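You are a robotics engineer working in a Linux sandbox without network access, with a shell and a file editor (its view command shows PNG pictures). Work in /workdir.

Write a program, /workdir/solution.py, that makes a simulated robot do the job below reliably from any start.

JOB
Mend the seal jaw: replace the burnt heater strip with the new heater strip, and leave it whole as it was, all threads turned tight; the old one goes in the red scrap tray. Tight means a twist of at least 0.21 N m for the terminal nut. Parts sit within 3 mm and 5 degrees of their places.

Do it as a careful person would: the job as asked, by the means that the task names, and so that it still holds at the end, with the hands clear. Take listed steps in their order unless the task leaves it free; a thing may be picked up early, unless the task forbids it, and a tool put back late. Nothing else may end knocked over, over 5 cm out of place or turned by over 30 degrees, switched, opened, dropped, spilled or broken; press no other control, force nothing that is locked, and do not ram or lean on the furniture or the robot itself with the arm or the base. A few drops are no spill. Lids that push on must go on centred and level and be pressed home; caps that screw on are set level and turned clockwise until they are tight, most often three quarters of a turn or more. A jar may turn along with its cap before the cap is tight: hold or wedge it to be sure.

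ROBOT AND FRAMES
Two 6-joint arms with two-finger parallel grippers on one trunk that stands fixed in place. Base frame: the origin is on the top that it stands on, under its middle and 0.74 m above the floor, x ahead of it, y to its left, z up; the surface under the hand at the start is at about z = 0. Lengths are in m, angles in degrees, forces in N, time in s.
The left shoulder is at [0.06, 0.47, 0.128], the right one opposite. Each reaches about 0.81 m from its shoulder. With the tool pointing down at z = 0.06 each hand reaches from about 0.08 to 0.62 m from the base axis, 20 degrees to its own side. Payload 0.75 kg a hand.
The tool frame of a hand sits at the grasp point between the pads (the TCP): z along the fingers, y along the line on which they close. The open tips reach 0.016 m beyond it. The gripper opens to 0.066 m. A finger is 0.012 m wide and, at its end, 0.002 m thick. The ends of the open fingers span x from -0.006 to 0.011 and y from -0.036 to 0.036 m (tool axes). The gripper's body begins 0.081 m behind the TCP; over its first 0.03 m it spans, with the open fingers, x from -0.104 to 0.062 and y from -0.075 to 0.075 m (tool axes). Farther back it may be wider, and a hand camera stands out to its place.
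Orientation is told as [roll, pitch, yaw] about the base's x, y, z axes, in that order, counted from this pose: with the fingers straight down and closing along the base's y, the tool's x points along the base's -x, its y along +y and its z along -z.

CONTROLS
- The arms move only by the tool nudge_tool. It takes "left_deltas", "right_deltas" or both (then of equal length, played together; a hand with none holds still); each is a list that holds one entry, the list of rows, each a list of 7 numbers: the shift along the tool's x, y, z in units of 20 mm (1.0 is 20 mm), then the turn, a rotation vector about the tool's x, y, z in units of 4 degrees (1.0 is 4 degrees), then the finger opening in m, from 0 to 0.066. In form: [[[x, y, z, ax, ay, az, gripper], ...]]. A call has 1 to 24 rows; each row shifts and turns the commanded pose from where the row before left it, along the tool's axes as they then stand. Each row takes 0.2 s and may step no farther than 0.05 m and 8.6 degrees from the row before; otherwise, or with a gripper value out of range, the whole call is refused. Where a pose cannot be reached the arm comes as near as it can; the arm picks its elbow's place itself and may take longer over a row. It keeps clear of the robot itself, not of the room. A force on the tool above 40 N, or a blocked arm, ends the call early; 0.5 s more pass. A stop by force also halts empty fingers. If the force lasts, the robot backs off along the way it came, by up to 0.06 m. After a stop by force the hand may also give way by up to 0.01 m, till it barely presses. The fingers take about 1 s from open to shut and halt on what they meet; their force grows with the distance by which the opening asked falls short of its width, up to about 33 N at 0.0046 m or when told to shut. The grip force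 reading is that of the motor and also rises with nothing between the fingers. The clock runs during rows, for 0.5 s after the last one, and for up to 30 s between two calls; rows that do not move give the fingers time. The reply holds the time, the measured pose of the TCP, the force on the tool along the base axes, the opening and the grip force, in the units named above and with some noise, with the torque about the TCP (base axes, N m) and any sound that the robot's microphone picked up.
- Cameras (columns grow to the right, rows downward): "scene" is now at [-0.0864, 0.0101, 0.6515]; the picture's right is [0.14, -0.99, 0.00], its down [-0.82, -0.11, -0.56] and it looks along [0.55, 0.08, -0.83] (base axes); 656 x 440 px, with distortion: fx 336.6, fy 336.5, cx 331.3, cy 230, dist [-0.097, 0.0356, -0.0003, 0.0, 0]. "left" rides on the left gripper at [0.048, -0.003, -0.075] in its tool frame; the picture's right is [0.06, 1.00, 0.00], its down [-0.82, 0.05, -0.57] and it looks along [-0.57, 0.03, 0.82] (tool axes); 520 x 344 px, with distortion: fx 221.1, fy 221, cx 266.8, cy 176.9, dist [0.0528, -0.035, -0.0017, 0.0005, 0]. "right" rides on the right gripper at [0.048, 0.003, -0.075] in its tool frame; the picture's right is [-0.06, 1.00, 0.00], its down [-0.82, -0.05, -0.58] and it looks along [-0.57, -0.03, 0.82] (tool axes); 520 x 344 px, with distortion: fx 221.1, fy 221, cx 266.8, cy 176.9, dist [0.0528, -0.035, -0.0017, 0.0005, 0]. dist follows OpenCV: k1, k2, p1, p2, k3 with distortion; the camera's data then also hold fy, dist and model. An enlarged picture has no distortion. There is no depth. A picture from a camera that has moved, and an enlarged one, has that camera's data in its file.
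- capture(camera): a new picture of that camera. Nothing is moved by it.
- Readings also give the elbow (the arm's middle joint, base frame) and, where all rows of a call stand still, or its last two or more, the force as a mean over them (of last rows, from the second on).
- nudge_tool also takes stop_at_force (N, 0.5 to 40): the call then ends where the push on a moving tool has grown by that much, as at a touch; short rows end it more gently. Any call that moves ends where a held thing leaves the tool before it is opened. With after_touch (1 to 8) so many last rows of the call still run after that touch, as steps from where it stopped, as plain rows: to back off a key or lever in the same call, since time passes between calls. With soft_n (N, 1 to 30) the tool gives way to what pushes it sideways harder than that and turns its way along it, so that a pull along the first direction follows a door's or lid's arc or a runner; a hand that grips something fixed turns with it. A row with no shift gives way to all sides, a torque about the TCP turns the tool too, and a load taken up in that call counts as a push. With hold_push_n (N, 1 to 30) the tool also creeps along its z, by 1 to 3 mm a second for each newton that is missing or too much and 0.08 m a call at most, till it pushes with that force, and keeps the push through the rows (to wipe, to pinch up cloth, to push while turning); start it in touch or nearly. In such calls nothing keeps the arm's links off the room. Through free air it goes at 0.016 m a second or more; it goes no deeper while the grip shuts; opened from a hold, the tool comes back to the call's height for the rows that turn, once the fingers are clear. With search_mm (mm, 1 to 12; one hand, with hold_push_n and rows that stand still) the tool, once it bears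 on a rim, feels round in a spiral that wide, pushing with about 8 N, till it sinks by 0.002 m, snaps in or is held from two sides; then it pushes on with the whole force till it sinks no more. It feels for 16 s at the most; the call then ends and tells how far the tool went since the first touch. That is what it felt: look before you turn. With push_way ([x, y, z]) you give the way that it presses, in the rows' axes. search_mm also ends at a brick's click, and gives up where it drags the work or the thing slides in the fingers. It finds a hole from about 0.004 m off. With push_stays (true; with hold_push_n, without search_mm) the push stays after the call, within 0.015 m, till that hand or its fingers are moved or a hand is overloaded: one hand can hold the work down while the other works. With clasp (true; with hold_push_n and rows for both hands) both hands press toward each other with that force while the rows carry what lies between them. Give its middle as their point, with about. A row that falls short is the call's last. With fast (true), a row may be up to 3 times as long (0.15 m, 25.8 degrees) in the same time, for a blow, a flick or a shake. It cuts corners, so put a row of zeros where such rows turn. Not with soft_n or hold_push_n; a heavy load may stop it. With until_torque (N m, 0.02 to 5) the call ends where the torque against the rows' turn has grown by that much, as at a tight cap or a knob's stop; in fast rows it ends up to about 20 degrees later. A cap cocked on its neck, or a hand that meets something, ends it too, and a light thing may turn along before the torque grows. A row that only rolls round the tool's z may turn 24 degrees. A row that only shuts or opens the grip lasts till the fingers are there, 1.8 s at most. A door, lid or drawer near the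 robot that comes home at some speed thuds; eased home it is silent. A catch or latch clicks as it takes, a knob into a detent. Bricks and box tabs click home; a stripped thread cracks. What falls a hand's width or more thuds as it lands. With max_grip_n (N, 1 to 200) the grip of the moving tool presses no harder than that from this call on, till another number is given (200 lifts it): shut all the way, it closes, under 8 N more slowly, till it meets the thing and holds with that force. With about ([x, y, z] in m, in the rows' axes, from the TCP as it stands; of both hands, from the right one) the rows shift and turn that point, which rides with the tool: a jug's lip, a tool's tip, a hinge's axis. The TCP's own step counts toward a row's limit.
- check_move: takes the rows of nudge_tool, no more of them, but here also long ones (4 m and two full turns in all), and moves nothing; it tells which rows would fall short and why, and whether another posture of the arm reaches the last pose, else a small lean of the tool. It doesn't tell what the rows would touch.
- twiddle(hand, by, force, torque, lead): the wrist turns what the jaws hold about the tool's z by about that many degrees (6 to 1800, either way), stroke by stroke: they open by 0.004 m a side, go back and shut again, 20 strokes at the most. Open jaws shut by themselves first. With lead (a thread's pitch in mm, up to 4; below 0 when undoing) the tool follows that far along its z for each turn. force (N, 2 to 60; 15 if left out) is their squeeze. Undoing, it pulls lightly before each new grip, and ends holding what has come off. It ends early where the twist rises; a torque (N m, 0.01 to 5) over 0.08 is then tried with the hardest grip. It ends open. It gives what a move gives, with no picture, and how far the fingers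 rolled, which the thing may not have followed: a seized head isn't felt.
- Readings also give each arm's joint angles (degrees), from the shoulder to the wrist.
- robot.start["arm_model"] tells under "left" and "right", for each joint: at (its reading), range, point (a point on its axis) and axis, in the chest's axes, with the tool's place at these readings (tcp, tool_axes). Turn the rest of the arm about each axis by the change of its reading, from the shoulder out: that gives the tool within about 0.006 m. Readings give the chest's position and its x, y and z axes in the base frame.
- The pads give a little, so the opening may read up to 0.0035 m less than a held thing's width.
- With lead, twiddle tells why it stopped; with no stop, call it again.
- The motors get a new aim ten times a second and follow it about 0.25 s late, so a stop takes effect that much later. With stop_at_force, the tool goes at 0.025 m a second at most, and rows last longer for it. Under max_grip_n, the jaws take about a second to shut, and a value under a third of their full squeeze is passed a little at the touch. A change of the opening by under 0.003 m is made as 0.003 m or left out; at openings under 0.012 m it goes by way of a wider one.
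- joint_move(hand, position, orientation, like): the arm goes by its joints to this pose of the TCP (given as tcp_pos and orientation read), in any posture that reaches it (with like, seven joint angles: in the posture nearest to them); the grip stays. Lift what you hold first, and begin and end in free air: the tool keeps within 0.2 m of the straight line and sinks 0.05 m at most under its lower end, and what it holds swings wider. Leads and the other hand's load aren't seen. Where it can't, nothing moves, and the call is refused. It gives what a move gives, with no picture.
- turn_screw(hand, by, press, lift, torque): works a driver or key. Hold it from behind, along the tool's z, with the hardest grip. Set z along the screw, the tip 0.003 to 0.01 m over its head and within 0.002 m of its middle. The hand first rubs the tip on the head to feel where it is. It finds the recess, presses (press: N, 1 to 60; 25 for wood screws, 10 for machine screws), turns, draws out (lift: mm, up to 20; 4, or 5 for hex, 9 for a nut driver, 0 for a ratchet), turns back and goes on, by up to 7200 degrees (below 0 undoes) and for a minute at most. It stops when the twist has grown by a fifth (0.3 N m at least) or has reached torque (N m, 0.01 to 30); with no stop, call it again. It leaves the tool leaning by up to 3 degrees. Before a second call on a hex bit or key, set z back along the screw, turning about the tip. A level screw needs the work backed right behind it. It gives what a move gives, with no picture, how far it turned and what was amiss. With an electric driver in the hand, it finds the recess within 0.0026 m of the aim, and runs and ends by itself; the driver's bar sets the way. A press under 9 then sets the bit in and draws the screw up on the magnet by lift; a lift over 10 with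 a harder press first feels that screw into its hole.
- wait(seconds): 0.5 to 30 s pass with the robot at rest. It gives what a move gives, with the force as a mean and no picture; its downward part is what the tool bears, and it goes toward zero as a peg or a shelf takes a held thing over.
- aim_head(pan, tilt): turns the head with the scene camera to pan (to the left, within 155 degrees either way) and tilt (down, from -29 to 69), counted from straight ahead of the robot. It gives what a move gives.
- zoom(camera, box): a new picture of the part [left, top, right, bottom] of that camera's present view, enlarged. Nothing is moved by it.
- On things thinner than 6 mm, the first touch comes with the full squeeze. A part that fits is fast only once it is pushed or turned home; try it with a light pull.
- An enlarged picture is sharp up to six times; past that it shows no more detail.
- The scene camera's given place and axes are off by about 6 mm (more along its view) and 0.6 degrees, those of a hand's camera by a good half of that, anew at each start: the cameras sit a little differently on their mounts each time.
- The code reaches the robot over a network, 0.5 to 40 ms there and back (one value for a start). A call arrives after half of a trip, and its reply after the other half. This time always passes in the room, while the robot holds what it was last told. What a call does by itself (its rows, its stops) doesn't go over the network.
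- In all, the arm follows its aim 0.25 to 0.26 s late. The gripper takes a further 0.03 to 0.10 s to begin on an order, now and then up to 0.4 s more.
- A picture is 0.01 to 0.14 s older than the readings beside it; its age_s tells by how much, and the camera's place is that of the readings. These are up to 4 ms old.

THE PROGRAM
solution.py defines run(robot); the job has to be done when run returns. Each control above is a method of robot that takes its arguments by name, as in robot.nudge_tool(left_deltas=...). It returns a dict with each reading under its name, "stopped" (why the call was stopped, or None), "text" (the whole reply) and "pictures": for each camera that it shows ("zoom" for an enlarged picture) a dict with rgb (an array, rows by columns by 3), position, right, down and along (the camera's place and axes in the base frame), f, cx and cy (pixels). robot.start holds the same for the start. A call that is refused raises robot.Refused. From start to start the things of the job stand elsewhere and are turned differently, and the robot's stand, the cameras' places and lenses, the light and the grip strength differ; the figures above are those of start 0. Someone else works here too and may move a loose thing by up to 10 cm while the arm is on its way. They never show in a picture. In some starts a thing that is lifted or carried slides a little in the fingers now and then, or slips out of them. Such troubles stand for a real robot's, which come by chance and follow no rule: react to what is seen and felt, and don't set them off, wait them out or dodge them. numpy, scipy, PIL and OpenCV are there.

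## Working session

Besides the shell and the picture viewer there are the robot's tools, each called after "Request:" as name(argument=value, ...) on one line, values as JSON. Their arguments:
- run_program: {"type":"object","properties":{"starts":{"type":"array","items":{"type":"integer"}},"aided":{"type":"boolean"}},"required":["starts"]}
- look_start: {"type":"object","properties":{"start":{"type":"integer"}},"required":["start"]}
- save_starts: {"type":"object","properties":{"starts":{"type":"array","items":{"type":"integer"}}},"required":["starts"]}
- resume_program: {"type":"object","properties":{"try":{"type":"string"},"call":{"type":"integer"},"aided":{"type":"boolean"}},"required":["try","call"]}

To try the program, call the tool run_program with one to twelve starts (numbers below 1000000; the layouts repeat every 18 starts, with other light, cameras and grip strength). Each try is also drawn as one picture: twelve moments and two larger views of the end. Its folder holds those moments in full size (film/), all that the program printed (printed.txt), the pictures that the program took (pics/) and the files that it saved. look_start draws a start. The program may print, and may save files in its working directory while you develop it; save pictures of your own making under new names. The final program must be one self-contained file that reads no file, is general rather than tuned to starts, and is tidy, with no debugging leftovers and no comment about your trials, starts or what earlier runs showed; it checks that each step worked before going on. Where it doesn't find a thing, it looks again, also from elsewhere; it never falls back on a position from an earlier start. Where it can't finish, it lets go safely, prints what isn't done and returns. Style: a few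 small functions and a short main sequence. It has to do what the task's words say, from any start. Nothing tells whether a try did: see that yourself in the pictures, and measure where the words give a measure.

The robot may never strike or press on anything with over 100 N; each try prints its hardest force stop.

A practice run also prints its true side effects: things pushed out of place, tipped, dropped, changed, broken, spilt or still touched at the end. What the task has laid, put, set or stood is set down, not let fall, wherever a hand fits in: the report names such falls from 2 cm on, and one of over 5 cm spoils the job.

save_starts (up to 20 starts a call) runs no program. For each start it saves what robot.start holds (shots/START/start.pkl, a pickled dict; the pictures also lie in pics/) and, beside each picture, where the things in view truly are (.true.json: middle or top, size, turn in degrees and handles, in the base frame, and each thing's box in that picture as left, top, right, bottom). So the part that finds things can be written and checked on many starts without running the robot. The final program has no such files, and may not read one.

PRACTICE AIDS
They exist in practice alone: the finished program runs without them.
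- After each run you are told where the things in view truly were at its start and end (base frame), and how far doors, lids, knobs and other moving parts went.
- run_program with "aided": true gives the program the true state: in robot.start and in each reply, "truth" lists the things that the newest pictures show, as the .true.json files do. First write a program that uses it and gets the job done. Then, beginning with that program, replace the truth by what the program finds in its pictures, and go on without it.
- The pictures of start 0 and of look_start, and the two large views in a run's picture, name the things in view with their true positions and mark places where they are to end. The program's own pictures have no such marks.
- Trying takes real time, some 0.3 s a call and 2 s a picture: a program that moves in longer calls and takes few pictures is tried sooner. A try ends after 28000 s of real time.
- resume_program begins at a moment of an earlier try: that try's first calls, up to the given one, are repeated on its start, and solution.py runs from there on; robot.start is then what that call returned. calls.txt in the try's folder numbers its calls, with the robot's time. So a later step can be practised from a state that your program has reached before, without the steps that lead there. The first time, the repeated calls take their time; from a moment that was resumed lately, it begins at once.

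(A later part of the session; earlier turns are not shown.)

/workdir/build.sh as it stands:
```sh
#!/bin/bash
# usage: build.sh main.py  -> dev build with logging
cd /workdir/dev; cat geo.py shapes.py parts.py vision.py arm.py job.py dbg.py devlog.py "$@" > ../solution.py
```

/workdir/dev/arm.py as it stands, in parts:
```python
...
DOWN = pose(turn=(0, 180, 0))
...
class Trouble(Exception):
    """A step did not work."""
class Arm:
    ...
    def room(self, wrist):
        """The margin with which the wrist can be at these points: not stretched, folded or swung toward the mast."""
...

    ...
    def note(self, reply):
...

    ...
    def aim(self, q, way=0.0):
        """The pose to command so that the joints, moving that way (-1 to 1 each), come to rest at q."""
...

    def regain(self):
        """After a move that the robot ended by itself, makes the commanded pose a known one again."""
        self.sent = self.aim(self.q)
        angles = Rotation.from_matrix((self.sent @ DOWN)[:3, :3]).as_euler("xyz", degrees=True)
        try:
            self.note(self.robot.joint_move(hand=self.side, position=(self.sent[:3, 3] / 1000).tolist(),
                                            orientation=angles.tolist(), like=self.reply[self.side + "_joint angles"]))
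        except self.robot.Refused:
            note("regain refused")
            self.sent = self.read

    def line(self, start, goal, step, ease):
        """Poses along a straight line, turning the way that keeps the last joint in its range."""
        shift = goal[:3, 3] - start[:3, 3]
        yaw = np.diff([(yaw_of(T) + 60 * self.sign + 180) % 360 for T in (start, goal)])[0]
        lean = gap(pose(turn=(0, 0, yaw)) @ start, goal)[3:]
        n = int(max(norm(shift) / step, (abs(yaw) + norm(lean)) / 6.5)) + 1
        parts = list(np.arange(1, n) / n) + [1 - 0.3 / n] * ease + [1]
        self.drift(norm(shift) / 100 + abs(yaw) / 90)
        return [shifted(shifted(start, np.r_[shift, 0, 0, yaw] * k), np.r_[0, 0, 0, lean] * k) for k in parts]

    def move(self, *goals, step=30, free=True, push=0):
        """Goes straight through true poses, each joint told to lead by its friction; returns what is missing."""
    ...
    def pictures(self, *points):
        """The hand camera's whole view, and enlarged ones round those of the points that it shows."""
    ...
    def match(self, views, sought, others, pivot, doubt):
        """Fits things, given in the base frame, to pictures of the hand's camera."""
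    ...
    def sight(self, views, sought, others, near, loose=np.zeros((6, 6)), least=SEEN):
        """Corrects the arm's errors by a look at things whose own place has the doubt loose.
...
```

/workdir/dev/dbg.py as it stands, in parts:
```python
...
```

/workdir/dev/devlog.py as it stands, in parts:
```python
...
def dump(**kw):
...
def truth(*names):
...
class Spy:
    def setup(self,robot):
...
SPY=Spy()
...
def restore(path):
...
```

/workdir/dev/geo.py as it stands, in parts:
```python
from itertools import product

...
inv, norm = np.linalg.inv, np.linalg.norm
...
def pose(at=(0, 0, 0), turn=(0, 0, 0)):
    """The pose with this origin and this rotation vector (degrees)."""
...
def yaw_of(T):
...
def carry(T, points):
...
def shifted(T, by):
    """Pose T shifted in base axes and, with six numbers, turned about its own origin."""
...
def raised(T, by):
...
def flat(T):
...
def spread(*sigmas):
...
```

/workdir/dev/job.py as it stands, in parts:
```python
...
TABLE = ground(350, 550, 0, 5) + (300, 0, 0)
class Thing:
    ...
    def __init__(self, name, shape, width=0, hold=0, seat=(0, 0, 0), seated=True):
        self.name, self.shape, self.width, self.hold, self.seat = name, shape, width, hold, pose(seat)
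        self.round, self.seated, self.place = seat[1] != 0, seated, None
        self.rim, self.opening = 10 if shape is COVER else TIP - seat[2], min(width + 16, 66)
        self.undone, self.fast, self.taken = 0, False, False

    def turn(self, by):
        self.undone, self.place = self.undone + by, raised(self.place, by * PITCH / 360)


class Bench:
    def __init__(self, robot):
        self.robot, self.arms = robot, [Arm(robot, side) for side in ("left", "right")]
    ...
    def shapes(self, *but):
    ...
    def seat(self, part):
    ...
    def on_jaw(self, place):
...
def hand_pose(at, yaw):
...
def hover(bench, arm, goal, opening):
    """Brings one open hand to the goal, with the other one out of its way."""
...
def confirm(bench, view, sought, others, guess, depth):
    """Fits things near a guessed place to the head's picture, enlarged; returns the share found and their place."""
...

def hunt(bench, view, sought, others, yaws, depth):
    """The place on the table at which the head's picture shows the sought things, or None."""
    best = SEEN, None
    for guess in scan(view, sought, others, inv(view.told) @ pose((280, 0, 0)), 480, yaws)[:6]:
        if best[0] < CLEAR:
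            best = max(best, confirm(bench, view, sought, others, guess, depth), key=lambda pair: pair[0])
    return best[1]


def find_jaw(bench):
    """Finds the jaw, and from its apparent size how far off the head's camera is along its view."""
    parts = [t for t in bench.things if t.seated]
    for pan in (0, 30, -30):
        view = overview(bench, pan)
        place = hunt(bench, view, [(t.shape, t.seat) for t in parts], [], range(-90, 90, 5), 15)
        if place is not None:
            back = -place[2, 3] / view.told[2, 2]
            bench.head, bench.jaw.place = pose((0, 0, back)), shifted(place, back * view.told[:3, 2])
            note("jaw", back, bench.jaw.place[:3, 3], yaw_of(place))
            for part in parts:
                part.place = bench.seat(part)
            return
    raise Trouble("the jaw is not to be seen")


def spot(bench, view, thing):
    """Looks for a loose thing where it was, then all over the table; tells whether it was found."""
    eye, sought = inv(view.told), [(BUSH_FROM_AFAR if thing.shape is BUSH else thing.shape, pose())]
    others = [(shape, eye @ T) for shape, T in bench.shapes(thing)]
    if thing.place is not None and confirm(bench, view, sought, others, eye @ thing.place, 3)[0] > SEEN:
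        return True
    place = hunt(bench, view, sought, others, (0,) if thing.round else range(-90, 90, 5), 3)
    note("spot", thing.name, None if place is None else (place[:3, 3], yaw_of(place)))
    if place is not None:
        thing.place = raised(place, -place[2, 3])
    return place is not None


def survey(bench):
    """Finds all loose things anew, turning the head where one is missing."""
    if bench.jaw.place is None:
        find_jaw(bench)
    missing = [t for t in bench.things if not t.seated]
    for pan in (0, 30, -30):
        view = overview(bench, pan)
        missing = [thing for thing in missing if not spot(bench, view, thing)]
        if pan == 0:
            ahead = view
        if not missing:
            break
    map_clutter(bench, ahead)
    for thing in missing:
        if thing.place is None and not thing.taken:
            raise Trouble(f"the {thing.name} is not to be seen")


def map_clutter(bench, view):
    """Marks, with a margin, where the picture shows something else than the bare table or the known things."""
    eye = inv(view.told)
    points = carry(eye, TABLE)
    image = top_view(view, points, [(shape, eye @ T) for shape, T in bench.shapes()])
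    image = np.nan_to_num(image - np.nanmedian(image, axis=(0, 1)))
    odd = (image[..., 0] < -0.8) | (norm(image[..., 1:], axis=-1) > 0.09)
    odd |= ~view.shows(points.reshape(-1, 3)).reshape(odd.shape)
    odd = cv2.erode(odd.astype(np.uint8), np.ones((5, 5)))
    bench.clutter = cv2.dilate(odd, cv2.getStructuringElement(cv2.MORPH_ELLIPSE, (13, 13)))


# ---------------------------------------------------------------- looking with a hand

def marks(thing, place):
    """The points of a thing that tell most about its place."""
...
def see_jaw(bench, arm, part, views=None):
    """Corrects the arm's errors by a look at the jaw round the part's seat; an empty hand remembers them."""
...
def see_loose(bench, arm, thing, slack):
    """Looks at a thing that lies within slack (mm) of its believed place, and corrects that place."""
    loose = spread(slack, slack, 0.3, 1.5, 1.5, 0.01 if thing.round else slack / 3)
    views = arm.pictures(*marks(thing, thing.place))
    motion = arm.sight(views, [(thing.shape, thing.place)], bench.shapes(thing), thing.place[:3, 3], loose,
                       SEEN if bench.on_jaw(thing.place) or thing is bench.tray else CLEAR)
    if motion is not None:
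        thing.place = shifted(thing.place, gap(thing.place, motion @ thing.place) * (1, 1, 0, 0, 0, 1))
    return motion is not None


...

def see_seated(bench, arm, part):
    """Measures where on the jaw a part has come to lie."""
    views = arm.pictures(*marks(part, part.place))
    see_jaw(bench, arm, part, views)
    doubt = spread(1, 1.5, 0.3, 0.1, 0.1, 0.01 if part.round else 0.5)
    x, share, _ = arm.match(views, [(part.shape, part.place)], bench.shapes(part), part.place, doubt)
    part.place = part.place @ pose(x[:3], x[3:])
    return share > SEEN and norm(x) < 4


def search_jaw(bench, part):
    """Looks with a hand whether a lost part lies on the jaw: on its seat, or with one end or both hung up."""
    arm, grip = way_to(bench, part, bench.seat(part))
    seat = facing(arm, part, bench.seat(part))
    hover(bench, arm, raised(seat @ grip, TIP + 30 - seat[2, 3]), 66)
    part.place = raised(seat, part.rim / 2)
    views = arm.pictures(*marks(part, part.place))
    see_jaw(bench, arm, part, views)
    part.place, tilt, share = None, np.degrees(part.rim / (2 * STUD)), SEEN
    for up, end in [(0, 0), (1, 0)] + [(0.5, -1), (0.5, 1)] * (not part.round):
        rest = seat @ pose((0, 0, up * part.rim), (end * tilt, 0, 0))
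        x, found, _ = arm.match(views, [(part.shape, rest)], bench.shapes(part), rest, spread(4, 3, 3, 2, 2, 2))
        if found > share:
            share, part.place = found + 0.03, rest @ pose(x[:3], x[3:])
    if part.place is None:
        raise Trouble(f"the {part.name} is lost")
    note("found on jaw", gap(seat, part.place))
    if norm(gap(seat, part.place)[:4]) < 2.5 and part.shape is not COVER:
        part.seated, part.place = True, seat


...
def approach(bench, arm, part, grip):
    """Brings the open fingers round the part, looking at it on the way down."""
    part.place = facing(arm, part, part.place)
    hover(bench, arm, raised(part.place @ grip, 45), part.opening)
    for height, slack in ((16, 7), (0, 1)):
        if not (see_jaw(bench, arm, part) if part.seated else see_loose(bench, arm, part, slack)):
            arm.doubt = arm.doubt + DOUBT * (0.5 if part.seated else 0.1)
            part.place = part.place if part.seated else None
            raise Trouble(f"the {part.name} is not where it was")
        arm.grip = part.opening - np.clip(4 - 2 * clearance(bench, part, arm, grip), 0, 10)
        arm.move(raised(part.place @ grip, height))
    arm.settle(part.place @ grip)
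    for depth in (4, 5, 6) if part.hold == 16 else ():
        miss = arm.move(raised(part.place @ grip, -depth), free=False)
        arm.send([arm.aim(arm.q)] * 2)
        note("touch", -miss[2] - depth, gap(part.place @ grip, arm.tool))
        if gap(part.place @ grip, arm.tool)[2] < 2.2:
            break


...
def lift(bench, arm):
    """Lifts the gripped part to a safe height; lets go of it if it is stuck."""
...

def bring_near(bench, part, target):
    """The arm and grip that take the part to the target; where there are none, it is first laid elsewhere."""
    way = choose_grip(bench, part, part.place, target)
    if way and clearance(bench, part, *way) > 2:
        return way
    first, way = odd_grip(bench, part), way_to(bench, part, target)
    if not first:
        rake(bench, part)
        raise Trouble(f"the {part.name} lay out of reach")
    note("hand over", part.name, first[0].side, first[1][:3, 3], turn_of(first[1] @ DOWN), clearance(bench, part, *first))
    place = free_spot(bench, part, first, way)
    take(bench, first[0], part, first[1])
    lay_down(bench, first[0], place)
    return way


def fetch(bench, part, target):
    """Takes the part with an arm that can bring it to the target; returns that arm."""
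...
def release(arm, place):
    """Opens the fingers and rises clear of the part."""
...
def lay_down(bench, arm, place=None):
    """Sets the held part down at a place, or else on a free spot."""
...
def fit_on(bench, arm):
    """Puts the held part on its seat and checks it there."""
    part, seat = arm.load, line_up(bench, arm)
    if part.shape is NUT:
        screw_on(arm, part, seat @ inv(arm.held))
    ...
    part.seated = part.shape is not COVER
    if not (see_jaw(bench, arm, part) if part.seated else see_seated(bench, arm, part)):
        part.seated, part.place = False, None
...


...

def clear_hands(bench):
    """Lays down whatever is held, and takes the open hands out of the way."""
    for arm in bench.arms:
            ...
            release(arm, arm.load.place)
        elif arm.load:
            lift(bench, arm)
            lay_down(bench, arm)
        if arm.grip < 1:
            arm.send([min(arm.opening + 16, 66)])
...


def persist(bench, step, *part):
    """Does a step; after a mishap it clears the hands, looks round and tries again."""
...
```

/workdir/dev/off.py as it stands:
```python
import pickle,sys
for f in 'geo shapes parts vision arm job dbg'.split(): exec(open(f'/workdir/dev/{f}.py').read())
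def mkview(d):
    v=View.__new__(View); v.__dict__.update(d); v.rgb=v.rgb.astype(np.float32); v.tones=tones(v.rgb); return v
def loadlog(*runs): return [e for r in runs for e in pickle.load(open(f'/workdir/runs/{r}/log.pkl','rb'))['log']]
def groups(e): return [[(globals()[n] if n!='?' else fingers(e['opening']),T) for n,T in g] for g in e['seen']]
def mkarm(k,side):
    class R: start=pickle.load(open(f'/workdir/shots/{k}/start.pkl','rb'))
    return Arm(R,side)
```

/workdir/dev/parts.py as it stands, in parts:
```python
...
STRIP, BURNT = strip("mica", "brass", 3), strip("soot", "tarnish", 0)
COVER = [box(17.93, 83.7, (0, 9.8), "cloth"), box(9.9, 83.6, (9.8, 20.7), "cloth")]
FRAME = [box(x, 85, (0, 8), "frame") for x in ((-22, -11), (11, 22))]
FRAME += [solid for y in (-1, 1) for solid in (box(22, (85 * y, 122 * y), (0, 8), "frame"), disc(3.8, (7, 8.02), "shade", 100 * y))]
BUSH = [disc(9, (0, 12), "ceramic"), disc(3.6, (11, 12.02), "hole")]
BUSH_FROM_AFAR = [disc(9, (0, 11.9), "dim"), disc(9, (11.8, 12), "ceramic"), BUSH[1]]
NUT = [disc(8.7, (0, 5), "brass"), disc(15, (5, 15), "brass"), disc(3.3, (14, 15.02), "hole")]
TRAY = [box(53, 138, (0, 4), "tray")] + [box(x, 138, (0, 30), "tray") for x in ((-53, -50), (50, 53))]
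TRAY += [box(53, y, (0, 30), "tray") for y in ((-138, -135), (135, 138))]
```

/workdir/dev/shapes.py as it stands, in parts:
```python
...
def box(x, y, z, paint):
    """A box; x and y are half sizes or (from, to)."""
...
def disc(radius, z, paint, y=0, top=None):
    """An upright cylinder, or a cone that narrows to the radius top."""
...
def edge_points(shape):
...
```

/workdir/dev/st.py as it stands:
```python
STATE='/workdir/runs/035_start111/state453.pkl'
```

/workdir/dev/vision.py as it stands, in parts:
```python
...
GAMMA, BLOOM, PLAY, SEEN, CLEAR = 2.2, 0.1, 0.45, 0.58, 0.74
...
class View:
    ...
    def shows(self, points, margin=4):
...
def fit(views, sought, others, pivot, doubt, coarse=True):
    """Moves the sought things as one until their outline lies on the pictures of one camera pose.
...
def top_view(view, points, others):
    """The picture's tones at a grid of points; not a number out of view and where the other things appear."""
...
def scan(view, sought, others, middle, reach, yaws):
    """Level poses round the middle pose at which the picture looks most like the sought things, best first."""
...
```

View /workdir/pics/m.png

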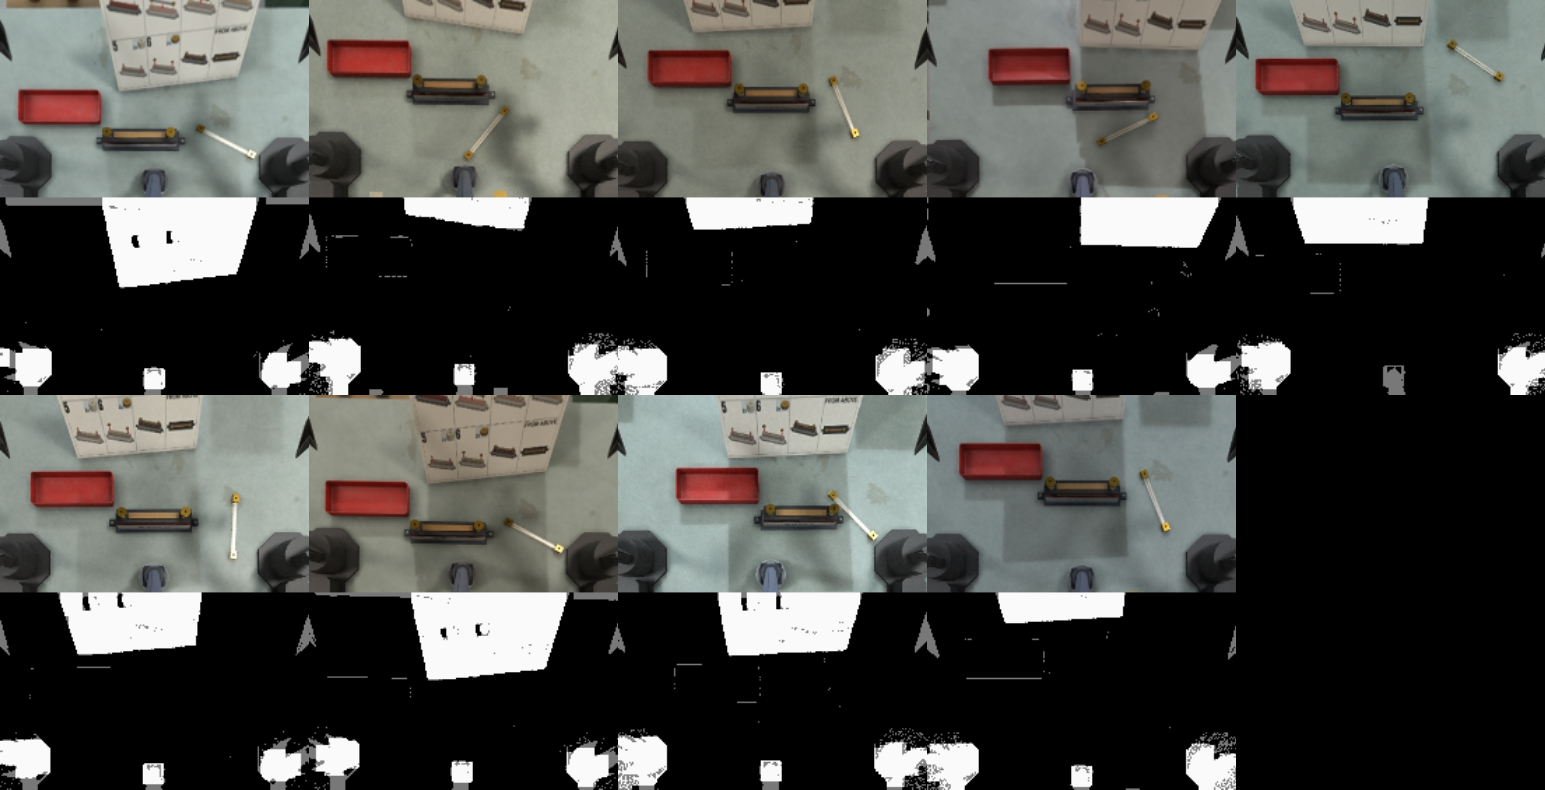

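```bash
cd /workdir/dev; python3 - <<'E'
s=open('job.py').read()
def rep(a,b):
    global s
    assert s.count(a)==1,(s.count(a),a); s=s.replace(a,b)
rep('''def hunt(bench, view, sought, others, yaws, depth):
    """The place on the table at which the head's picture shows the sought things, or None."""
    best = SEEN, None
    for guess in scan(view, sought, others, inv(view.told) @ pose((280, 0, 0)), 480, yaws)[:6]:
''','''def strange(bench, view):
    """A map of the table: where the picture shows something else than the bare table or the known things."""
    eye = inv(view.told)
    points = carry(eye, TABLE)
    image = top_view(view, points, [(shape, eye @ T) for shape, T in bench.shapes()])
    image = np.nan_to_num(image - np.nanmedian(image, axis=(0, 1)))
    odd = (image[..., 0] < -0.8) | (norm(image[..., 1:], axis=-1) > 0.09)
    return (odd | ~view.shows(points.reshape(-1, 3)).reshape(odd.shape)).astype(np.uint8)


def hunt(bench, view, sought, others, yaws, depth, barred=np.zeros(TABLE.shape[:2])):
    """The place on the table, off the barred cells, at which the head's picture shows the sought things; or None."""
    best, guesses = (SEEN, None), scan(view, sought, others, inv(view.told) @ pose((280, 0, 0)), 480, yaws)
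    for guess in [T for T in guesses if not barred.flat[norm(TABLE - (view.told @ T)[:3, 3], axis=-1).argmin()]][:6]:
''')
rep('''    place = hunt(bench, view, sought, others, (0,) if thing.round else range(-90, 90, 5), 3)
''','''    bulky = cv2.blur(100 * strange(bench, view), (21, 21)) > (100 if thing is bench.tray else 70)
    place = hunt(bench, view, sought, others, (0,) if thing.round else range(-90, 90, 5), 3, bulky)
''')
rep('''    map_clutter(bench, ahead)
''','''    solid = cv2.erode(strange(bench, ahead), np.ones((5, 5)))
    bench.clutter = cv2.dilate(solid, cv2.getStructuringElement(cv2.MORPH_ELLIPSE, (13, 13)))
''')
a=s.index("def map_clutter"); b=s.index("# ---------------------------------------------------------------- looking with a hand")
s=s[:a]+s[b:]
rep('''    motion = arm.sight(views, [(thing.shape, thing.place)], bench.shapes(thing), thing.place[:3, 3], loose,
                       SEEN if bench.on_jaw(thing.place) or thing is bench.tray else CLEAR)
''','''    least = SEEN if thing is bench.tray else CLEAR
    motion = arm.sight(views, [(thing.shape, thing.place)], bench.shapes(thing), thing.place[:3, 3], loose, least)
''')
rep('''        if not (see_jaw(bench, arm, part) if part.seated else see_loose(bench, arm, part, slack)):
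''','''        if not (see_on_jaw(bench, arm, part) if bench.on_jaw(part.place) else see_loose(bench, arm, part, slack)):
''')
rep('''def see_seated(bench, arm, part):
    """Measures where on the jaw a part has come to lie."""
    views = arm.pictures(*marks(part, part.place))
''','''def see_on_jaw(bench, arm, part):
    """Looks at the jaw and, if the part on it is not known to be seated, measures where it lies."""
    if part.seated:
        return see_jaw(bench, arm, part)
    views = arm.pictures(*marks(part, part.place))
''')
rep("    if not (see_jaw(bench, arm, part) if part.seated else see_seated(bench, arm, part)):","    if not see_on_jaw(bench, arm, part):")
rep("share, part.place = found + 0.03,","share, part.place = found + (0.03 if up else 0.1),")
open('job.py','w').write(s)
s=open('parts.py').read()
rep('box(9.9, 83.6, (9.8, 20.7), "cloth")]','box(9.9, 83.6, (9.8, 20.7), "cloth"), box(11.2, 82, (9, 9.9), "unknown")]')
open('parts.py','w').write(s)
s=open('arm.py').read()
a=s.index("    def regain"); b=s.index("    def line(")
s=s[:a]+'''    def regain(self):
        """After a move that the robot ended by itself, takes up a known pose, if need be farther from the trunk."""
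        for away in (0, 20, 40):
            self.sent = shifted(self.aim(self.q), (away, 0, away))
            angles = Rotation.from_matrix((self.sent @ DOWN)[:3, :3]).as_euler("xyz", degrees=True)
            try:
                return self.note(self.robot.joint_move(hand=self.side, position=(self.sent[:3, 3] / 1000).tolist(),
                                                       orientation=angles.tolist(), like=self.reply[self.side + "_joint angles"]))
            except self.robot.Refused:
                note("regain refused", away)
                self.sent = self.read

'''+s[b:]
open('arm.py','w').write(s)
E
cat > t34.py <<'E'
exec(open('off.py').read())
OLD=COVER[:2]
for run in sys.argv[1:]:
  for e in loadlog(run):
    names=[n for n,T in e['seen'][0]]; oth=[n for n,T in e['seen'][1]]
    if e['tag']!='fit' or 'COVER' not in names+oth or not ('FRAME' in names or 'COVER' in names): continue
    if names==['FRAME'] and e['left'][3,3]>0 and np.sqrt(e['left'][4,4])>0.25 or e['call']%5==0:
        v=[mkview(d) for d in e['views']]; g=groups(e); out=[]
        doubt=spread(4,3,3,2,2,2) if names==['FRAME'] else spread(1,1,1,1,1,1)
        for C in (OLD,COVER):
            gg=[[(C if s is COVER else s,T) for s,T in grp] for grp in g]
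            x,share,left=fit(v,*gg,e['pivot'],doubt); out.append(f'{share:.2f} {x[:3]} sd {np.sqrt(np.diag(left))[:3]}')
        print(run,e['call'],'+'.join(names)[:22].ljust(22),' | '.join(out))
E
python3 t34.py 035_start121 035_start113 | cut -c1-200
```

```text
035_start121 20 BASE+BURNT+COVER+FRAME 0.07 [ 2.13 -0.13 -0.92] sd [0.63 0.31 0.44] | 0.04 [ 1.91 -0.31 -0.82] sd [0.65 0.36 0.44]
035_start121 75 BASE+BURNT+COVER+FRAME 0.94 [0.06 0.4  0.21] sd [0.06 0.09 0.23] | 0.94 [0.04 0.42 0.25] sd [0.06 0.09 0.23]
035_start121 105 BASE+BURNT+COVER+FRAME 0.97 [ 0.55 -0.45 -0.04] sd [0.06 0.08 0.18] | 0.97 [ 0.53 -0.46 -0.01] sd [0.06 0.08 0.18]
035_start121 165 BASE+BURNT+COVER+FRAME 0.95 [ 0.12 -0.16  0.02] sd [0.07 0.08 0.22] | 0.95 [ 0.11 -0.17  0.06] sd [0.07 0.08 0.22]
035_start121 185 BASE+BURNT+COVER+FRAME 0.96 [ 0.43 -0.01 -0.16] sd [0.05 0.44 0.37] | 0.96 [ 0.39 -0.17  0.1 ] sd [0.05 0.43 0.36]
035_start121 243 FRAME                  0.54 [-0.47 -0.17  0.18] sd [0.37 0.83 1.81] | 0.91 [-0.14 -0.33  0.52] sd [0.23 0.83 1.78]
035_start121 243 FRAME                  0.17 [-1.9  -2.97 -7.95] sd [0.07 1.51 0.74] | 0.14 [-1.89 -3.38 -8.1 ] sd [0.1  1.7  0.84]
035_start121 243 FRAME                  0.58 [-1.33  1.86 -0.52] sd [0.2  1.24 2.  ] | 0.54 [-1.23  1.83 -0.67] sd [0.21 1.16 1.95]
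035_start121 243 FRAME                  0.26 [ -0.01  -0.54 -11.42] sd [0.37 1.65 1.88] | 0.25 [ 0.76 -5.24 -4.78] sd [0.22 1.62 1.27]
035_start121 284 FRAME                  0.55 [-0.46  0.1   0.18] sd [0.62 0.81 1.8 ] | 0.90 [-0.59  0.12  0.15] sd [0.97 0.81 1.79]
035_start121 284 FRAME                  0.58 [ -1.69  -2.48 -11.57] sd [0.14 1.19 1.27] | 0.20 [-2.1  -1.2  -6.92] sd [0.1 1.8 1. ]
035_start121 284 FRAME                  0.60 [-1.42  1.83 -0.6 ] sd [0.23 1.2  2.13] | 0.58 [-1.44  1.88 -0.61] sd [0.24 1.19 2.14]
035_start121 284 FRAME                  0.28 [  0.06  -1.6  -10.87] sd [0.37 1.65 1.99] | 0.21 [-0.76 -4.64 -5.28] sd [0.49 1.54 2.36]
035_start121 288 FRAME                  0.60 [-0.13  0.26 -0.94] sd [0.22 1.27 1.95] | 0.60 [-0.13  0.23 -0.96] sd [0.22 1.27 1.95]
035_start121 292 FRAME                  0.64 [ 1.04  0.42 -7.68] sd [0.14 1.09 0.75] | 0.71 [ 1.01  1.09 -7.64] sd [0.15 1.06 0.8 ]
035_start121 333 FRAME                  0.56 [-0.42  0.23  0.  ] sd [0.46 0.81 1.77] | 0.94 [-0.51  0.25 -0.02] sd [0.97 0.81 1.76]
035_start121 333 FRAME                  0.21 [-2.06 -1.9  -7.69] sd [0.07 1.56 0.72] | 0.18 [-2.05 -1.49 -7.54] sd [0.08 1.51 0.78]
035_start121 333 FRAME                  0.60 [-1.36  1.98 -0.85] sd [0.22 1.19 2.  ] | 0.56 [-1.25  2.02 -1.03] sd [0.23 1.14 2.  ]
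035_start121 333 FRAME                  0.19 [  0.03  -0.83 -11.63] sd [0.36 1.48 1.95] | 0.18 [ 0.98 -3.96 -5.63] sd [0.46 1.64 2.45]
035_start121 337 FRAME                  0.52 [ 2.5  -0.57 -1.54] sd [0.13 1.07 0.98] | 0.57 [ 0.11 -0.46 -1.53] sd [0.23 1.11 1.98]
035_start121 341 FRAME                  0.64 [ 0.46 -0.39 -4.5 ] sd [0.13 0.86 0.71] | 0.65 [ 0.44 -0.34 -4.51] sd [0.14 0.89 0.75]
035_start121 389 FRAME                  0.96 [ 0.49 -1.77 -1.12] sd [0.08 0.87 0.79] | 0.95 [ 0.14 -2.05  1.55] sd [0.21 0.79 1.72]
035_start121 389 FRAME                  0.27 [-1.77 -1.79 -6.52] sd [0.13 1.14 0.5 ] | 0.52 [-1.63 -2.47 -9.48] sd [0.14 1.42 0.74]
035_start121 389 FRAME                  0.62 [-1.3  0.5  0.3] sd [0.21 1.16 1.94] | 0.59 [-1.3   0.46  0.21] sd [0.21 1.13 1.89]
035_start121 389 FRAME                  0.27 [  0.11   1.09 -10.24] sd [0.31 1.43 1.58] | 0.41 [-0.57 -4.62 -5.33] sd [0.45 1.57 2.4 ]
035_start121 393 FRAME                  0.92 [ 0.2  -0.33  0.48] sd [0.13 0.82 1.05] | 0.92 [-0.02 -0.64  1.73] sd [0.22 0.78 1.68]
035_start121 397 FRAME                  0.90 [ 0.7  -0.3   0.14] sd [0.41 0.79 1.49] | 0.90 [ 0.52 -0.29  0.79] sd [0.42 0.78 1.52]
035_start121 465 COVER                  0.98 [2.14 1.13 2.16] sd [0.1  0.56 0.36] | 0.98 [2.14 1.13 2.16] sd [0.1  0.56 0.36]
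035_start113 20 BASE+BURNT+COVER+FRAME 0.04 [ 2.73 -1.23 -0.34] sd [0.19 0.28 0.36] | 0.97 [ 3.96 -5.98 -0.21] sd [0.08 0.09 0.23]
035_start113 80 BASE+BURNT+COVER+FRAME 0.97 [ 0.36  0.13 -0.21] sd [0.06 0.08 0.21] | 0.97 [ 0.34  0.14 -0.17] sd [0.06 0.08 0.21]
035_start113 120 BASE+BURNT+COVER+FRAME 0.04 [-1.27 -1.15 -0.6 ] sd [0.14 0.37 0.71] | 0.02 [-1.29 -1.16 -0.62] sd [0.16 0.39 0.73]
035_start113 241 FRAME                  0.68 [-0.09 -0.78 -0.44] sd [0.18 0.73 1.45] | 0.82 [-0.24 -0.86  0.15] sd [0.34 0.7  1.64]
035_start113 241 FRAME                  0.33 [-1.94 -3.54 -5.91] sd [0.1  0.95 0.43] | 0.41 [-1.57 -4.4  -6.66] sd [0.12 0.91 0.31]
035_start113 241 FRAME                  0.21 [-1.24  3.78 -5.21] sd [0.48 1.18 1.97] | 0.24 [-1.06  3.58 -5.37] sd [0.45 1.11 1.97]
035_start113 241 FRAME                  0.58 [-1.35 -3.71 -0.57] sd [0.08 1.12 0.72] | 0.49 [-1.34 -3.2  -0.22] sd [0.12 1.12 0.88]
035_start113 245 BASE+BURNT+COVER+FRAME 0.86 [0.39 0.24 0.29] sd [0.05 0.35 0.25] | 0.89 [0.38 0.21 0.32] sd [0.05 0.35 0.25]
035_start113 255 FRAME                  0.89 [ 0.88  0.6  -2.79] sd [0.1  0.79 0.36] | 0.84 [ 0.02 -1.1  -0.02] sd [0.04 0.62 0.14]
035_start113 255 FRAME                  0.89 [ 0.88  0.6  -2.79] sd [0.1  0.79 0.36] | 0.84 [ 0.02 -1.1  -0.02] sd [0.04 0.62 0.14]
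035_start113 283 FRAME                  1.00 [ 0.38 -0.29  1.02] sd [0.04 0.38 0.22] | 1.00 [ 0.38 -0.29  1.02] sd [0.04 0.38 0.22]
035_start113 490 COVER                  0.94 [-1.7   1.41 -1.36] sd [0.11 0.54 0.42] | 0.94 [-1.7   1.4  -1.35] sd [0.11 0.54 0.42]
035_start113 515 COVER                  0.90 [ 0.05 -0.15  0.02] sd [0.09 0.65 0.28] | 0.90 [ 0.05 -0.15  0.02] sd [0.09 0.65 0.28]
035_start113 515 COVER                  0.90 [ 0.05 -0.15  0.02] sd [0.09 0.65 0.28] | 0.90 [ 0.05 -0.15  0.02] sd [0.09 0.65 0.28]
035_start113 520 COVER                  0.97 [ 0.33 -1.03  0.35] sd [0.1  0.58 0.35] | 0.97 [ 0.33 -1.03  0.35] sd [0.1  0.58 0.35]
035_start113 562 FRAME                  1.00 [0.29 0.37 0.7 ] sd [0.04 0.38 0.25] | 1.00 [0.29 0.37 0.7 ] sd [0.04 0.38 0.25]
035_start113 566 FRAME                  0.98 [-0.05 -0.27  0.51] sd [0.04 0.38 0.2 ] | 0.98 [-0.05 -0.27  0.51] sd [0.04 0.38 0.2 ]
035_start113 590 FRAME                  0.86 [-0.3  -0.3   1.05] sd [0.09 0.63 0.34] | 0.86 [-0.14 -0.04  0.47] sd [0.21 0.64 0.73]
035_start113 590 FRAME                  0.86 [-0.3  -0.3   1.05] sd [0.09 0.63 0.34] | 0.86 [-0.14 -0.04  0.47] sd [0.21 0.64 0.73]
035_start113 595 BASE+STRIP+COVER+FRAME 0.89 [ 0.41 -0.15  0.25] sd [0.05 0.35 0.25] | 0.86 [-0.18 -0.08  0.36] sd [0.11 0.32 0.24]
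```

```bash
cd /workdir/runs; awk '/^SLIP new strip/{f=1} f' 035_start111/notes.txt | grep -E "STRIP|TROUBLE|spot|SLIP|==" | head -24 | cut -c1-170; grep "^==" 035_start111/notes.txt | tail -2 | cut -c1-60; echo; for r in 035_start113 035_start121; do grep -E "^==" $r/notes.txt | head -6 | cut -c1-50;  awk '/^DROP 8[57] left bush/{f=1} f' $r/notes.txt | grep -E "BUSH_|TROUBLE|spot" | head -12 | cut -c1-150; done
```

```text
SLIP new strip from [ 218.92 -284.88    0.  ] at [ 219.27 -284.1    77.97] now [('new heater strip', [0.221, -0.299, 0.011], 44.0, 90), ('burnt heater strip', [0.309, 0.1
TROUBLE 752 the new strip is not in the fingers
  [759] t=868.2 STRIP share 0.62 x [-4.51 -1.47  0.45  0.02  0.04 -1.25] sd [1.44 0.44 2.11 0.49 0.5  0.38]
  [760] t=868.2 STRIP share 0.02 x [-6.7  10.69 -0.33  0.05  0.04 -1.12] sd [1.67 1.3  2.44 0.5  0.5  0.42]
  [761] t=868.2 STRIP share 0.22 x [-0.85 -1.3  -0.19 -0.02 -0.01  0.29] sd [1.52 0.81 2.29 0.49 0.5  0.46]
  [762] t=868.2 STRIP share 0.03 x [-2.27  0.01  0.05  0.01  0.01 -0.55] sd [0.38 3.75 2.   0.49 0.5  0.2 ]
  [763] t=868.2 STRIP share 0.06 x [-5.98 -8.15  0.09  0.03  0.04 -1.27] sd [1.63 1.24 2.39 0.49 0.5  0.39]
  [764] t=868.2 STRIP share 0.11 x [-2.28  1.72 -0.04  0.05 -0.    0.73] sd [1.06 2.77 1.92 0.47 0.5  0.46]
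spot new strip (array([ 226.27, -293.42,    0.45]), np.float64(-46.248959603845734))
  [774] t=879.4 STRIP share 0.47 x [ 1.18 14.08  2.65  0.94 -0.69  0.21] sd [2.17 2.07 1.96 1.35 1.25 0.06]
TROUBLE 774 the new strip is not where it was
  [780] t=883.8 STRIP share 0.61 x [-4.51 -1.52  0.37  0.02  0.04 -1.24] sd [1.46 0.44 2.13 0.49 0.5  0.38]
  [781] t=883.8 STRIP share 0.07 x [-3.42 -1.41  0.04 -0.1   0.   -3.34] sd [1.03 3.35 1.88 0.47 0.5  0.39]
  [782] t=883.8 STRIP share 0.00 x [-6.71 10.71 -0.4   0.05  0.04 -1.1 ] sd [1.67 1.27 2.44 0.5  0.5  0.42]
  [783] t=883.8 STRIP share 0.03 x [-2.12 -0.21  0.06 -0.    0.01 -0.55] sd [0.38 4.18 2.   0.49 0.5  0.19]
  [784] t=883.8 STRIP share 0.20 x [ 0.12 -2.05  0.07 -0.02 -0.    1.02] sd [1.53 0.75 2.28 0.49 0.5  0.47]
  [785] t=883.8 STRIP share 0.13 x [-6.07 -9.08  0.08  0.02  0.04 -1.28] sd [1.59 0.97 2.33 0.49 0.5  0.39]
spot new strip (array([ 226.24, -293.46,    0.37]), np.float64(-46.240363084105304))
  [795] t=894.1 STRIP share 0.48 x [ 0.99 13.7   3.23  1.12 -0.65  0.2 ] sd [2.41 2.28 2.51 1.43 1.34 0.06]
TROUBLE 795 the new strip is not where it was
  [801] t=898.6 STRIP share 0.65 x [-4.54 -1.38  0.42  0.02  0.05 -1.24] sd [1.44 0.44 2.1  0.49 0.5  0.38]
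  [802] t=898.6 STRIP share 0.01 x [-3.53 -3.94  0.03 -0.08  0.   -3.36] sd [1.03 3.71 1.89 0.48 0.5  0.4 ]
  [803] t=898.6 STRIP share 0.04 x [-6.73 10.83 -0.36  0.05  0.04 -1.11] sd [1.67 1.2  2.45 0.5  0.5  0.42]
  [804] t=898.6 STRIP share 0.20 x [ 0.92 -1.82 -0.02 -0.04 -0.01  1.49] sd [1.54 0.78 2.31 0.49 0.5  0.47]
== 733 t=842.9 scrap burnt strip [('new heater strip', [0.21
== 880 t=957.8 clear_hands  []

== 10 t=10.7 prepare  []
== 17 t=23.4 survey  []
== 17 t=23.4 lay_ready new strip [('new heater str
== 74 t=153.4 take_off left nut [('terminal nut', 
== 117 t=189.6 take_off left bush [('ceramic bush'
== 165 t=296.5 take_off right nut [('terminal nut'
TROUBLE 88 the left bush is not in the fingers
  [95] t=178.8 BUSH_FROM_AFAR share 0.38 x [ 0.1   4.52 -0.02 -0.03 -0.01  0.01] sd [2.38 0.28 1.98 0.5  0.5  2.45]
  [96] t=178.8 BUSH_FROM_AFAR share 0.43 x [ 6.95  8.14  0.32 -0.03  0.01 -0.02] sd [0.3  1.6  2.45 0.5  0.5  2.35]
  [97] t=178.8 BUSH_FROM_AFAR share 0.22 x [ 2.17 -4.73 -0.01  0.02  0.02 -0.05] sd [2.18 0.44 2.15 0.5  0.49 2.44]
  [98] t=178.8 BUSH_FROM_AFAR share 0.51 x [-4.45 -3.93 -0.03  0.   -0.   -0.  ] sd [2.11 0.69 2.09 0.5  0.49 2.45]
  [99] t=178.8 BUSH_FROM_AFAR share 0.19 x [-1.    0.16 -0.03  0.    0.01  0.01] sd [2.2  0.49 2.11 0.5  0.49 2.48]
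  [100] t=178.8 BUSH_FROM_AFAR share 0.38 x [-2.31 -3.4   0.01  0.01 -0.02  0.1 ] sd [2.16 0.59 2.12 0.5  0.49 2.47]
spot left bush None
  [104] t=184.9 BUSH_FROM_AFAR share 0.38 x [-0.61  4.02 -0.12 -0.   -0.01  0.05] sd [2.38 0.24 1.96 0.5  0.49 2.43]
  [105] t=184.9 BUSH_FROM_AFAR share 0.56 x [-2.56 -5.8   0.09  0.   -0.03  0.01] sd [2.35 0.32 1.93 0.5  0.49 2.45]
  [106] t=184.9 BUSH_FROM_AFAR share 0.37 x [ 0.7  -0.1  -0.05  0.    0.03  0.05] sd [2.19 0.34 2.14 0.5  0.49 2.47]
  [107] t=184.9 BUSH_FROM_AFAR share 0.19 x [ 1.45 -1.66 -0.05  0.    0.04  0.01] sd [2.23 0.44 2.11 0.5  0.49 2.49]
== 10 t=11.3 prepare  []
== 17 t=24.1 survey  []
== 17 t=24.1 lay_ready new strip [('new heater str
== 69 t=148.4 take_off left nut [('terminal nut', 
== 99 t=175.2 take_off left bush [('ceramic bush',
== 159 t=286.5 take_off right nut [('terminal nut'
TROUBLE 86 the left bush is not in the fingers
  [93] t=175.2 BUSH_FROM_AFAR share 0.47 x [ 1.5  -6.14  0.11  0.   -0.01 -0.01] sd [2.28 0.83 1.93 0.49 0.49 2.46]
  [94] t=175.2 BUSH_FROM_AFAR share 0.47 x [ 6.68  7.95 -0.01 -0.02  0.01 -0.06] sd [0.29 1.66 2.42 0.5  0.5  2.41]
  [95] t=175.2 BUSH_FROM_AFAR share 0.29 x [ 6.24  6.55  0.05 -0.01  0.03 -0.12] sd [0.37 1.68 2.51 0.5  0.5  2.44]
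  [96] t=175.2 BUSH_FROM_AFAR share 0.43 x [ -6.17 -15.33   0.01   0.04  -0.02   0.01] sd [2.44 0.51 1.82 0.5  0.49 2.43]
  [97] t=175.2 BUSH_FROM_AFAR share 0.58 x [-1.9  -2.48  0.08 -0.03 -0.01 -0.02] sd [2.29 0.49 1.98 0.49 0.49 2.44]
  [98] t=175.2 BUSH_FROM_AFAR share 0.29 x [ 0.68  0.5  -0.05 -0.    0.03  0.02] sd [2.16 0.74 2.12 0.5  0.49 2.47]
spot left bush (array([ 642.1 , -132.48,    0.08]), np.float64(-0.015626206525915565))
TROUBLE 144 the right nut is not in the fingers
  [151] t=286.5 BUSH_FROM_AFAR share 0.57 x [-0.27 -0.08  0.08 -0.03 -0.01 -0.02] sd [2.28 0.49 1.98 0.49 0.49 2.44]
  [152] t=286.5 BUSH_FROM_AFAR share 0.48 x [ 1.49 -6.15  0.11  0.   -0.01 -0.01] sd [2.28 0.83 1.93 0.49 0.49 2.45]
  [153] t=286.5 BUSH_FROM_AFAR share 0.28 x [-3.94 -0.4   0.   -0.01 -0.02 -0.06] sd [1.43 1.46 2.27 0.5  0.5  2.45]
```

```bash
cd /workdir/dev; python3 - <<'E'
s=open('job.py').read()
def rep(a,b):
    global s
    assert s.count(a)==1,(s.count(a),a); s=s.replace(a,b)
rep('''        self.undone, self.fast, self.taken = 0, False, False
''','''        self.undone, self.fast, self.taken = 0, False, False
        half, _, height = edge_points(shape).max(0)
        self.on_side = pose((-height / 2, 0, half), (0, 90, 0))

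    @property
    def tipped(self):
        return self.place is not None and self.place[2, 2] < 0.5
''')
a=s.index("def hunt("); b=s.index("def find_jaw(")
s=s[:a]+'''def hunt(bench, view, sought, others, yaws, depth, barred=np.zeros(TABLE.shape[:2])):
    """How clearly, and where on the table off the barred cells, the head's picture shows the sought things."""
    best, hiding = (SEEN, None), [(WALLS if shape is TRAY else shape, T) for shape, T in others]
    guesses = scan(view, sought, hiding, inv(view.told) @ pose((280, 0, 0)), 480, yaws)
    for guess in [T for T in guesses if not barred.flat[norm(TABLE - (view.told @ T)[:3, 3], axis=-1).argmin()]][:6]:
        if best[0] < CLEAR:
            best = max(best, confirm(bench, view, sought, others, guess, depth), key=lambda pair: pair[0])
    return best


'''+s[b:]
rep("range(-90, 90, 5), 15)\n","range(-90, 90, 5), 15)[1]\n")
a=s.index("def spot("); b=s.index("def survey(")
s=s[:a]+'''def spot(bench, view, thing):
    """Looks for a loose thing where it was, then all over the table, also on its side; tells whether it was found."""
    eye, sought = inv(view.told), [(BUSH_FROM_AFAR if thing.shape is BUSH else thing.shape, pose())]
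    others = [(shape, eye @ T) for shape, T in bench.shapes(thing)]
    if thing.place is not None and confirm(bench, view, sought, others, eye @ thing.place, 3)[0] > SEEN:
        return True
    bulky = cv2.blur(100 * strange(bench, view), (21, 21)) > (100 if thing is bench.tray else 70)
    share, place = hunt(bench, view, sought, others, (0,) if thing.round else range(-90, 90, 5), 3, bulky)
    note("spot", thing.name, share, None if place is None else (place[:3, 3], yaw_of(place)))
    if place is not None:
        thing.place = raised(place, -place[2, 3])
    if share < CLEAR and thing is not bench.tray:
        share, other = hunt(bench, view, [(thing.shape, thing.on_side)], others, range(-90, 90, 5), 3, bulky)
        note("spot side", thing.name, share, None if other is None else (other[:3, 3], yaw_of(other)))
        if share > CLEAR:
            thing.place = place = raised(other, -other[2, 3]) @ thing.on_side
    return place is not None


'''+s[b:]
rep("0.01 if thing.round else slack / 3)","slack if thing.tipped else 0.01 if thing.round else slack / 3)")
rep('''def bring_near(bench, part, target):
    """The arm and grip that take the part to the target; where there are none, it is first laid elsewhere."""
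''','''def topple(bench, part):
    """Pushes a part that lies on its side over onto its underside with the shut fingertips."""
    middle, top = part.place @ inv(part.on_side), 2 * part.on_side[2, 3]
    arm = max(bench.arms, key=lambda arm: arm.room(middle[:3, 3] + (0, 0, 230)))
    yaw = (yaw_of(middle) - 30 * arm.sign + 90) % 180 - 90 - 60 * arm.sign
    hover(bench, arm, hand_pose(middle[:3, 3] + (0, 0, top + 45), yaw), 66)
    views, doubt = arm.pictures(*marks(part, part.place)), spread(3, 7, 7, 5, 1.5, 1.5)
    part.place = max((middle @ pose(turn=(0, 0, a)) @ part.on_side for a in (0, 180)),
                     key=lambda T: arm.match(views, [(part.shape, T)], bench.shapes(part), T, doubt)[1])
    if see_loose(bench, arm, part, 7):
        middle, arm.grip = part.place @ inv(part.on_side), 0
        behind, ahead = (hand_pose(carry(middle, (x, 0, 0.72 * top + 16)), yaw) for x in (6 - part.on_side[0, 3], -top / 2))
        arm.move(raised(behind, 15))
        arm.move(behind, ahead, raised(ahead, 40), step=5, free=False)
        note("toppled", truth(part.name.split()[-1]))
    part.place = None


def bring_near(bench, part, target):
    """The arm and grip that take the part to the target; where there are none, it is first laid elsewhere."""
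    if part.tipped:
        topple(bench, part)
        raise Trouble(f"the {part.name} lay on its side")
''')
rep('''def clear_hands(bench):
''','''def put_away(bench, arm):
    """Lays the held part on a free spot; if that fails, lowers it until it rests and lets go."""
    for _ in range(3):
        with suppress(Trouble):
            lift(bench, arm)
            lay_down(bench, arm)
        if not arm.load:
            return
    for _ in range(20):
        if arm.move(raised(arm.tool, -8), step=4, free=False)[2] < -6:
            break
    release(arm, None)


def clear_hands(bench):
''')
rep('''        elif arm.load:
            lift(bench, arm)
            lay_down(bench, arm)
''','''        elif arm.load:
            put_away(bench, arm)
''')
open('job.py','w').write(s)
s=open('parts.py').read()
rep('''TRAY = [box(53, 138, (0, 4), "tray")] + [box(x, 138, (0, 30), "tray") for x in ((-53, -50), (50, 53))]
TRAY += [box(53, y, (0, 30), "tray") for y in ((-138, -135), (135, 138))]''','''WALLS = [box(x, 138, (0, 30), "tray") for x in ((-53, -50), (50, 53))]
WALLS += [box(53, y, (0, 30), "tray") for y in ((-138, -135), (135, 138))]
TRAY = [box(53, 138, (0, 4), "tray")] + WALLS''')
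rep('BUSH = [disc(9, (0, 12), "ceramic"), disc(3.6, (11, 12.02), "hole")]','BUSH = [disc(9, (0, 12), "ceramic"), disc(3.6, (-0.02, 12.02), "hole")]')
open('parts.py','w').write(s)
s=open('geo.py').read()
rep("from itertools import product","from contextlib import suppress\nfrom itertools import product")
open('geo.py','w').write(s)
E
cat >> devlog.py <<'E'
def restore_mid(path,call,robot):
    """State from an earlier checkpoint, with the arms as the resumed call left them."""
    bench=restore(path); SPY.calls=call
    for a in bench.arms: a.note(robot.start); a.regain(); a.grip=max(a.opening,0)
    return bench
def show(*keep):
    print("".join(l[:170].rstrip('\n')+'\n' for l in open("notes.txt") if not l.startswith("  [") or any(k in l for k in keep))); dump()
E
cat > e27.py <<'E'
def run(robot):
    robot=SPY.setup(robot); bench=restore_mid(STATE,CALL,robot); T=bench.T; part=T[PART]
    part.place,part.seated,part.taken=None,False,True
    try:
        clear_hands(bench); survey(bench)
        print(persist(bench,lambda b,p: lay_down(b,fetch(b,p,b.seat(p))),part))
    finally: show('BUSH' if 'bush' in PART else 'STRIP')
E
cd /workdir; echo "STATE,CALL,PART='/workdir/runs/035_start111/state733.pkl',752,'new strip'" > dev/st.py; ./build.sh st.py e27.py
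```

```text
(no output)
```

Request:
resume_program(try="035_start111", call=752, aided=true)

```text
start 111: the program ran to its end; ended at 896 s after 37 calls; force stops 0; side effects: none; picture: runs/042_start111/film.png
truly, at the start (base frame, m): new heater strip middle [0.213, -0.291, 0.005], turned 44.0 degrees; seal cover middle [0.2, -0.1, 0.047], turned -90.0 degrees; clamp frame middle [0.2, -0.1, 0.05], turned -90.0 degrees; terminal nut middle [0.2, 0.0, 0.073], turned -90.0 degrees; terminal nut middle [0.2, -0.2, 0.073], turned -90.0 degrees; red scrap tray top [0.31, 0.18, 0.004], turned -90.0 degrees; leaflet middle [0.522, -0.058, 0.133], turned -87.0 degrees; red scrap tray middle [0.31, 0.18, 0.015], turned -90.0 degrees
truly, at the end (base frame, m): new heater strip middle [0.405, -0.458, 0.005], turned 30.0 degrees; seal cover middle [0.32, -0.357, 0.011], turned -90.0 degrees; clamp frame middle [0.356, -0.123, 0.004], turned -90.0 degrees; ceramic bush middle [0.42, 0.214, 0.006], turned -90.0 degrees; ceramic bush middle [0.289, -0.161, 0.006], turned -90.0 degrees; terminal nut middle [0.215, 0.109, 0.008], turned -105.0 degrees; terminal nut middle [0.385, -0.301, 0.008], turned 42.0 degrees; burnt heater strip middle [0.309, 0.183, 0.009], turned -89.0 degrees; red scrap tray top [0.31, 0.18, 0.004], turned -90.0 degrees; red scrap tray middle [0.31, 0.18, 0.015], turned -90.0 degrees; leaflet middle [0.522, -0.058, 0.133], turned -87.0 degrees
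True
  [760] t=869.1 STRIP share 0.99 x [ 0.08  0.35 -0.83 -0.05  0.16  2.22] sd [1.01 0.3  1.54 0.49 0.48 0.34]
spot new strip 0.9859834146078601 (array([ 222.89, -283.  ,   -0.83]), np.float64(-47.784672232511454))
fetch new strip right [ 0. -0. 90.]
  [770] t=877.9 STRIP share 1.00 x [ 0.5  -0.22  0.77 -0.27 -0.21  0.13] sd [0.6  0.53 0.72 0.74 0.67 0.05]
  [774] t=879.6 STRIP share 1.00 x [-0.26 -0.41  0.14 -0.2  -0.19  0.01] sd [0.57 0.51 0.47 0.66 0.61 0.04]
touch 0.33193026340863696 [ 0.34  0.33  0.44 -0.04 -0.12 -0.38]
shut new strip 13.100000000000001 [ 0.47  0.   16.44] [0.1 0.1 0. ]
lift [ 0.49 -0.86  0.56  0.02 -0.21 -0.03] 13.100000000000001
  [783] t=891.5 STRIP share 0.99 x [ 0.06  0.09 -0.05  0.02 -0.    0.22] sd [0.04 0.65 0.42 0.28 0.2  0.04]
  [783] t=891.5 STRIP share 1.00 x [ 0.06  0.25 -0.1  -0.   -0.01  0.22] sd [0.04 0.86 0.48 0.32 0.2  0.04]
down new strip [ 410. -450.    0.] -59.99999999999999 [-0.2   0.14 -3.91 -0.08  0.28 -0.14] 13.100000000000001
  [789] t=896.4 STRIP share 1.00 x [ 1.46  0.63  0.9   0.06 -0.58  0.03] sd [0.67 0.39 0.61 0.81 0.54 0.05]
== 789 t=896.4 <lambda> new strip [('new heater strip', [0.405, -0.458, 0.005], 30.0, 0), ('burnt heater strip', [0.309, 0.183, 0.009], -89.0, 0)]

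cost {'joint_move': (2, 3, 1), 'nudge_tool': (12, 32, 30), 'aim_head': (1, 1, 1), 'capture': (5, 5, 0), 'zoom': (17, 16, 0)} real 65
```

```bash
cd /workdir; echo "STATE,CALL,PART='/workdir/runs/035_start113/state74.pkl',88,'left bush'" > dev/st.py; ./build.sh st.py e27.py
```

```text
(no output)
```

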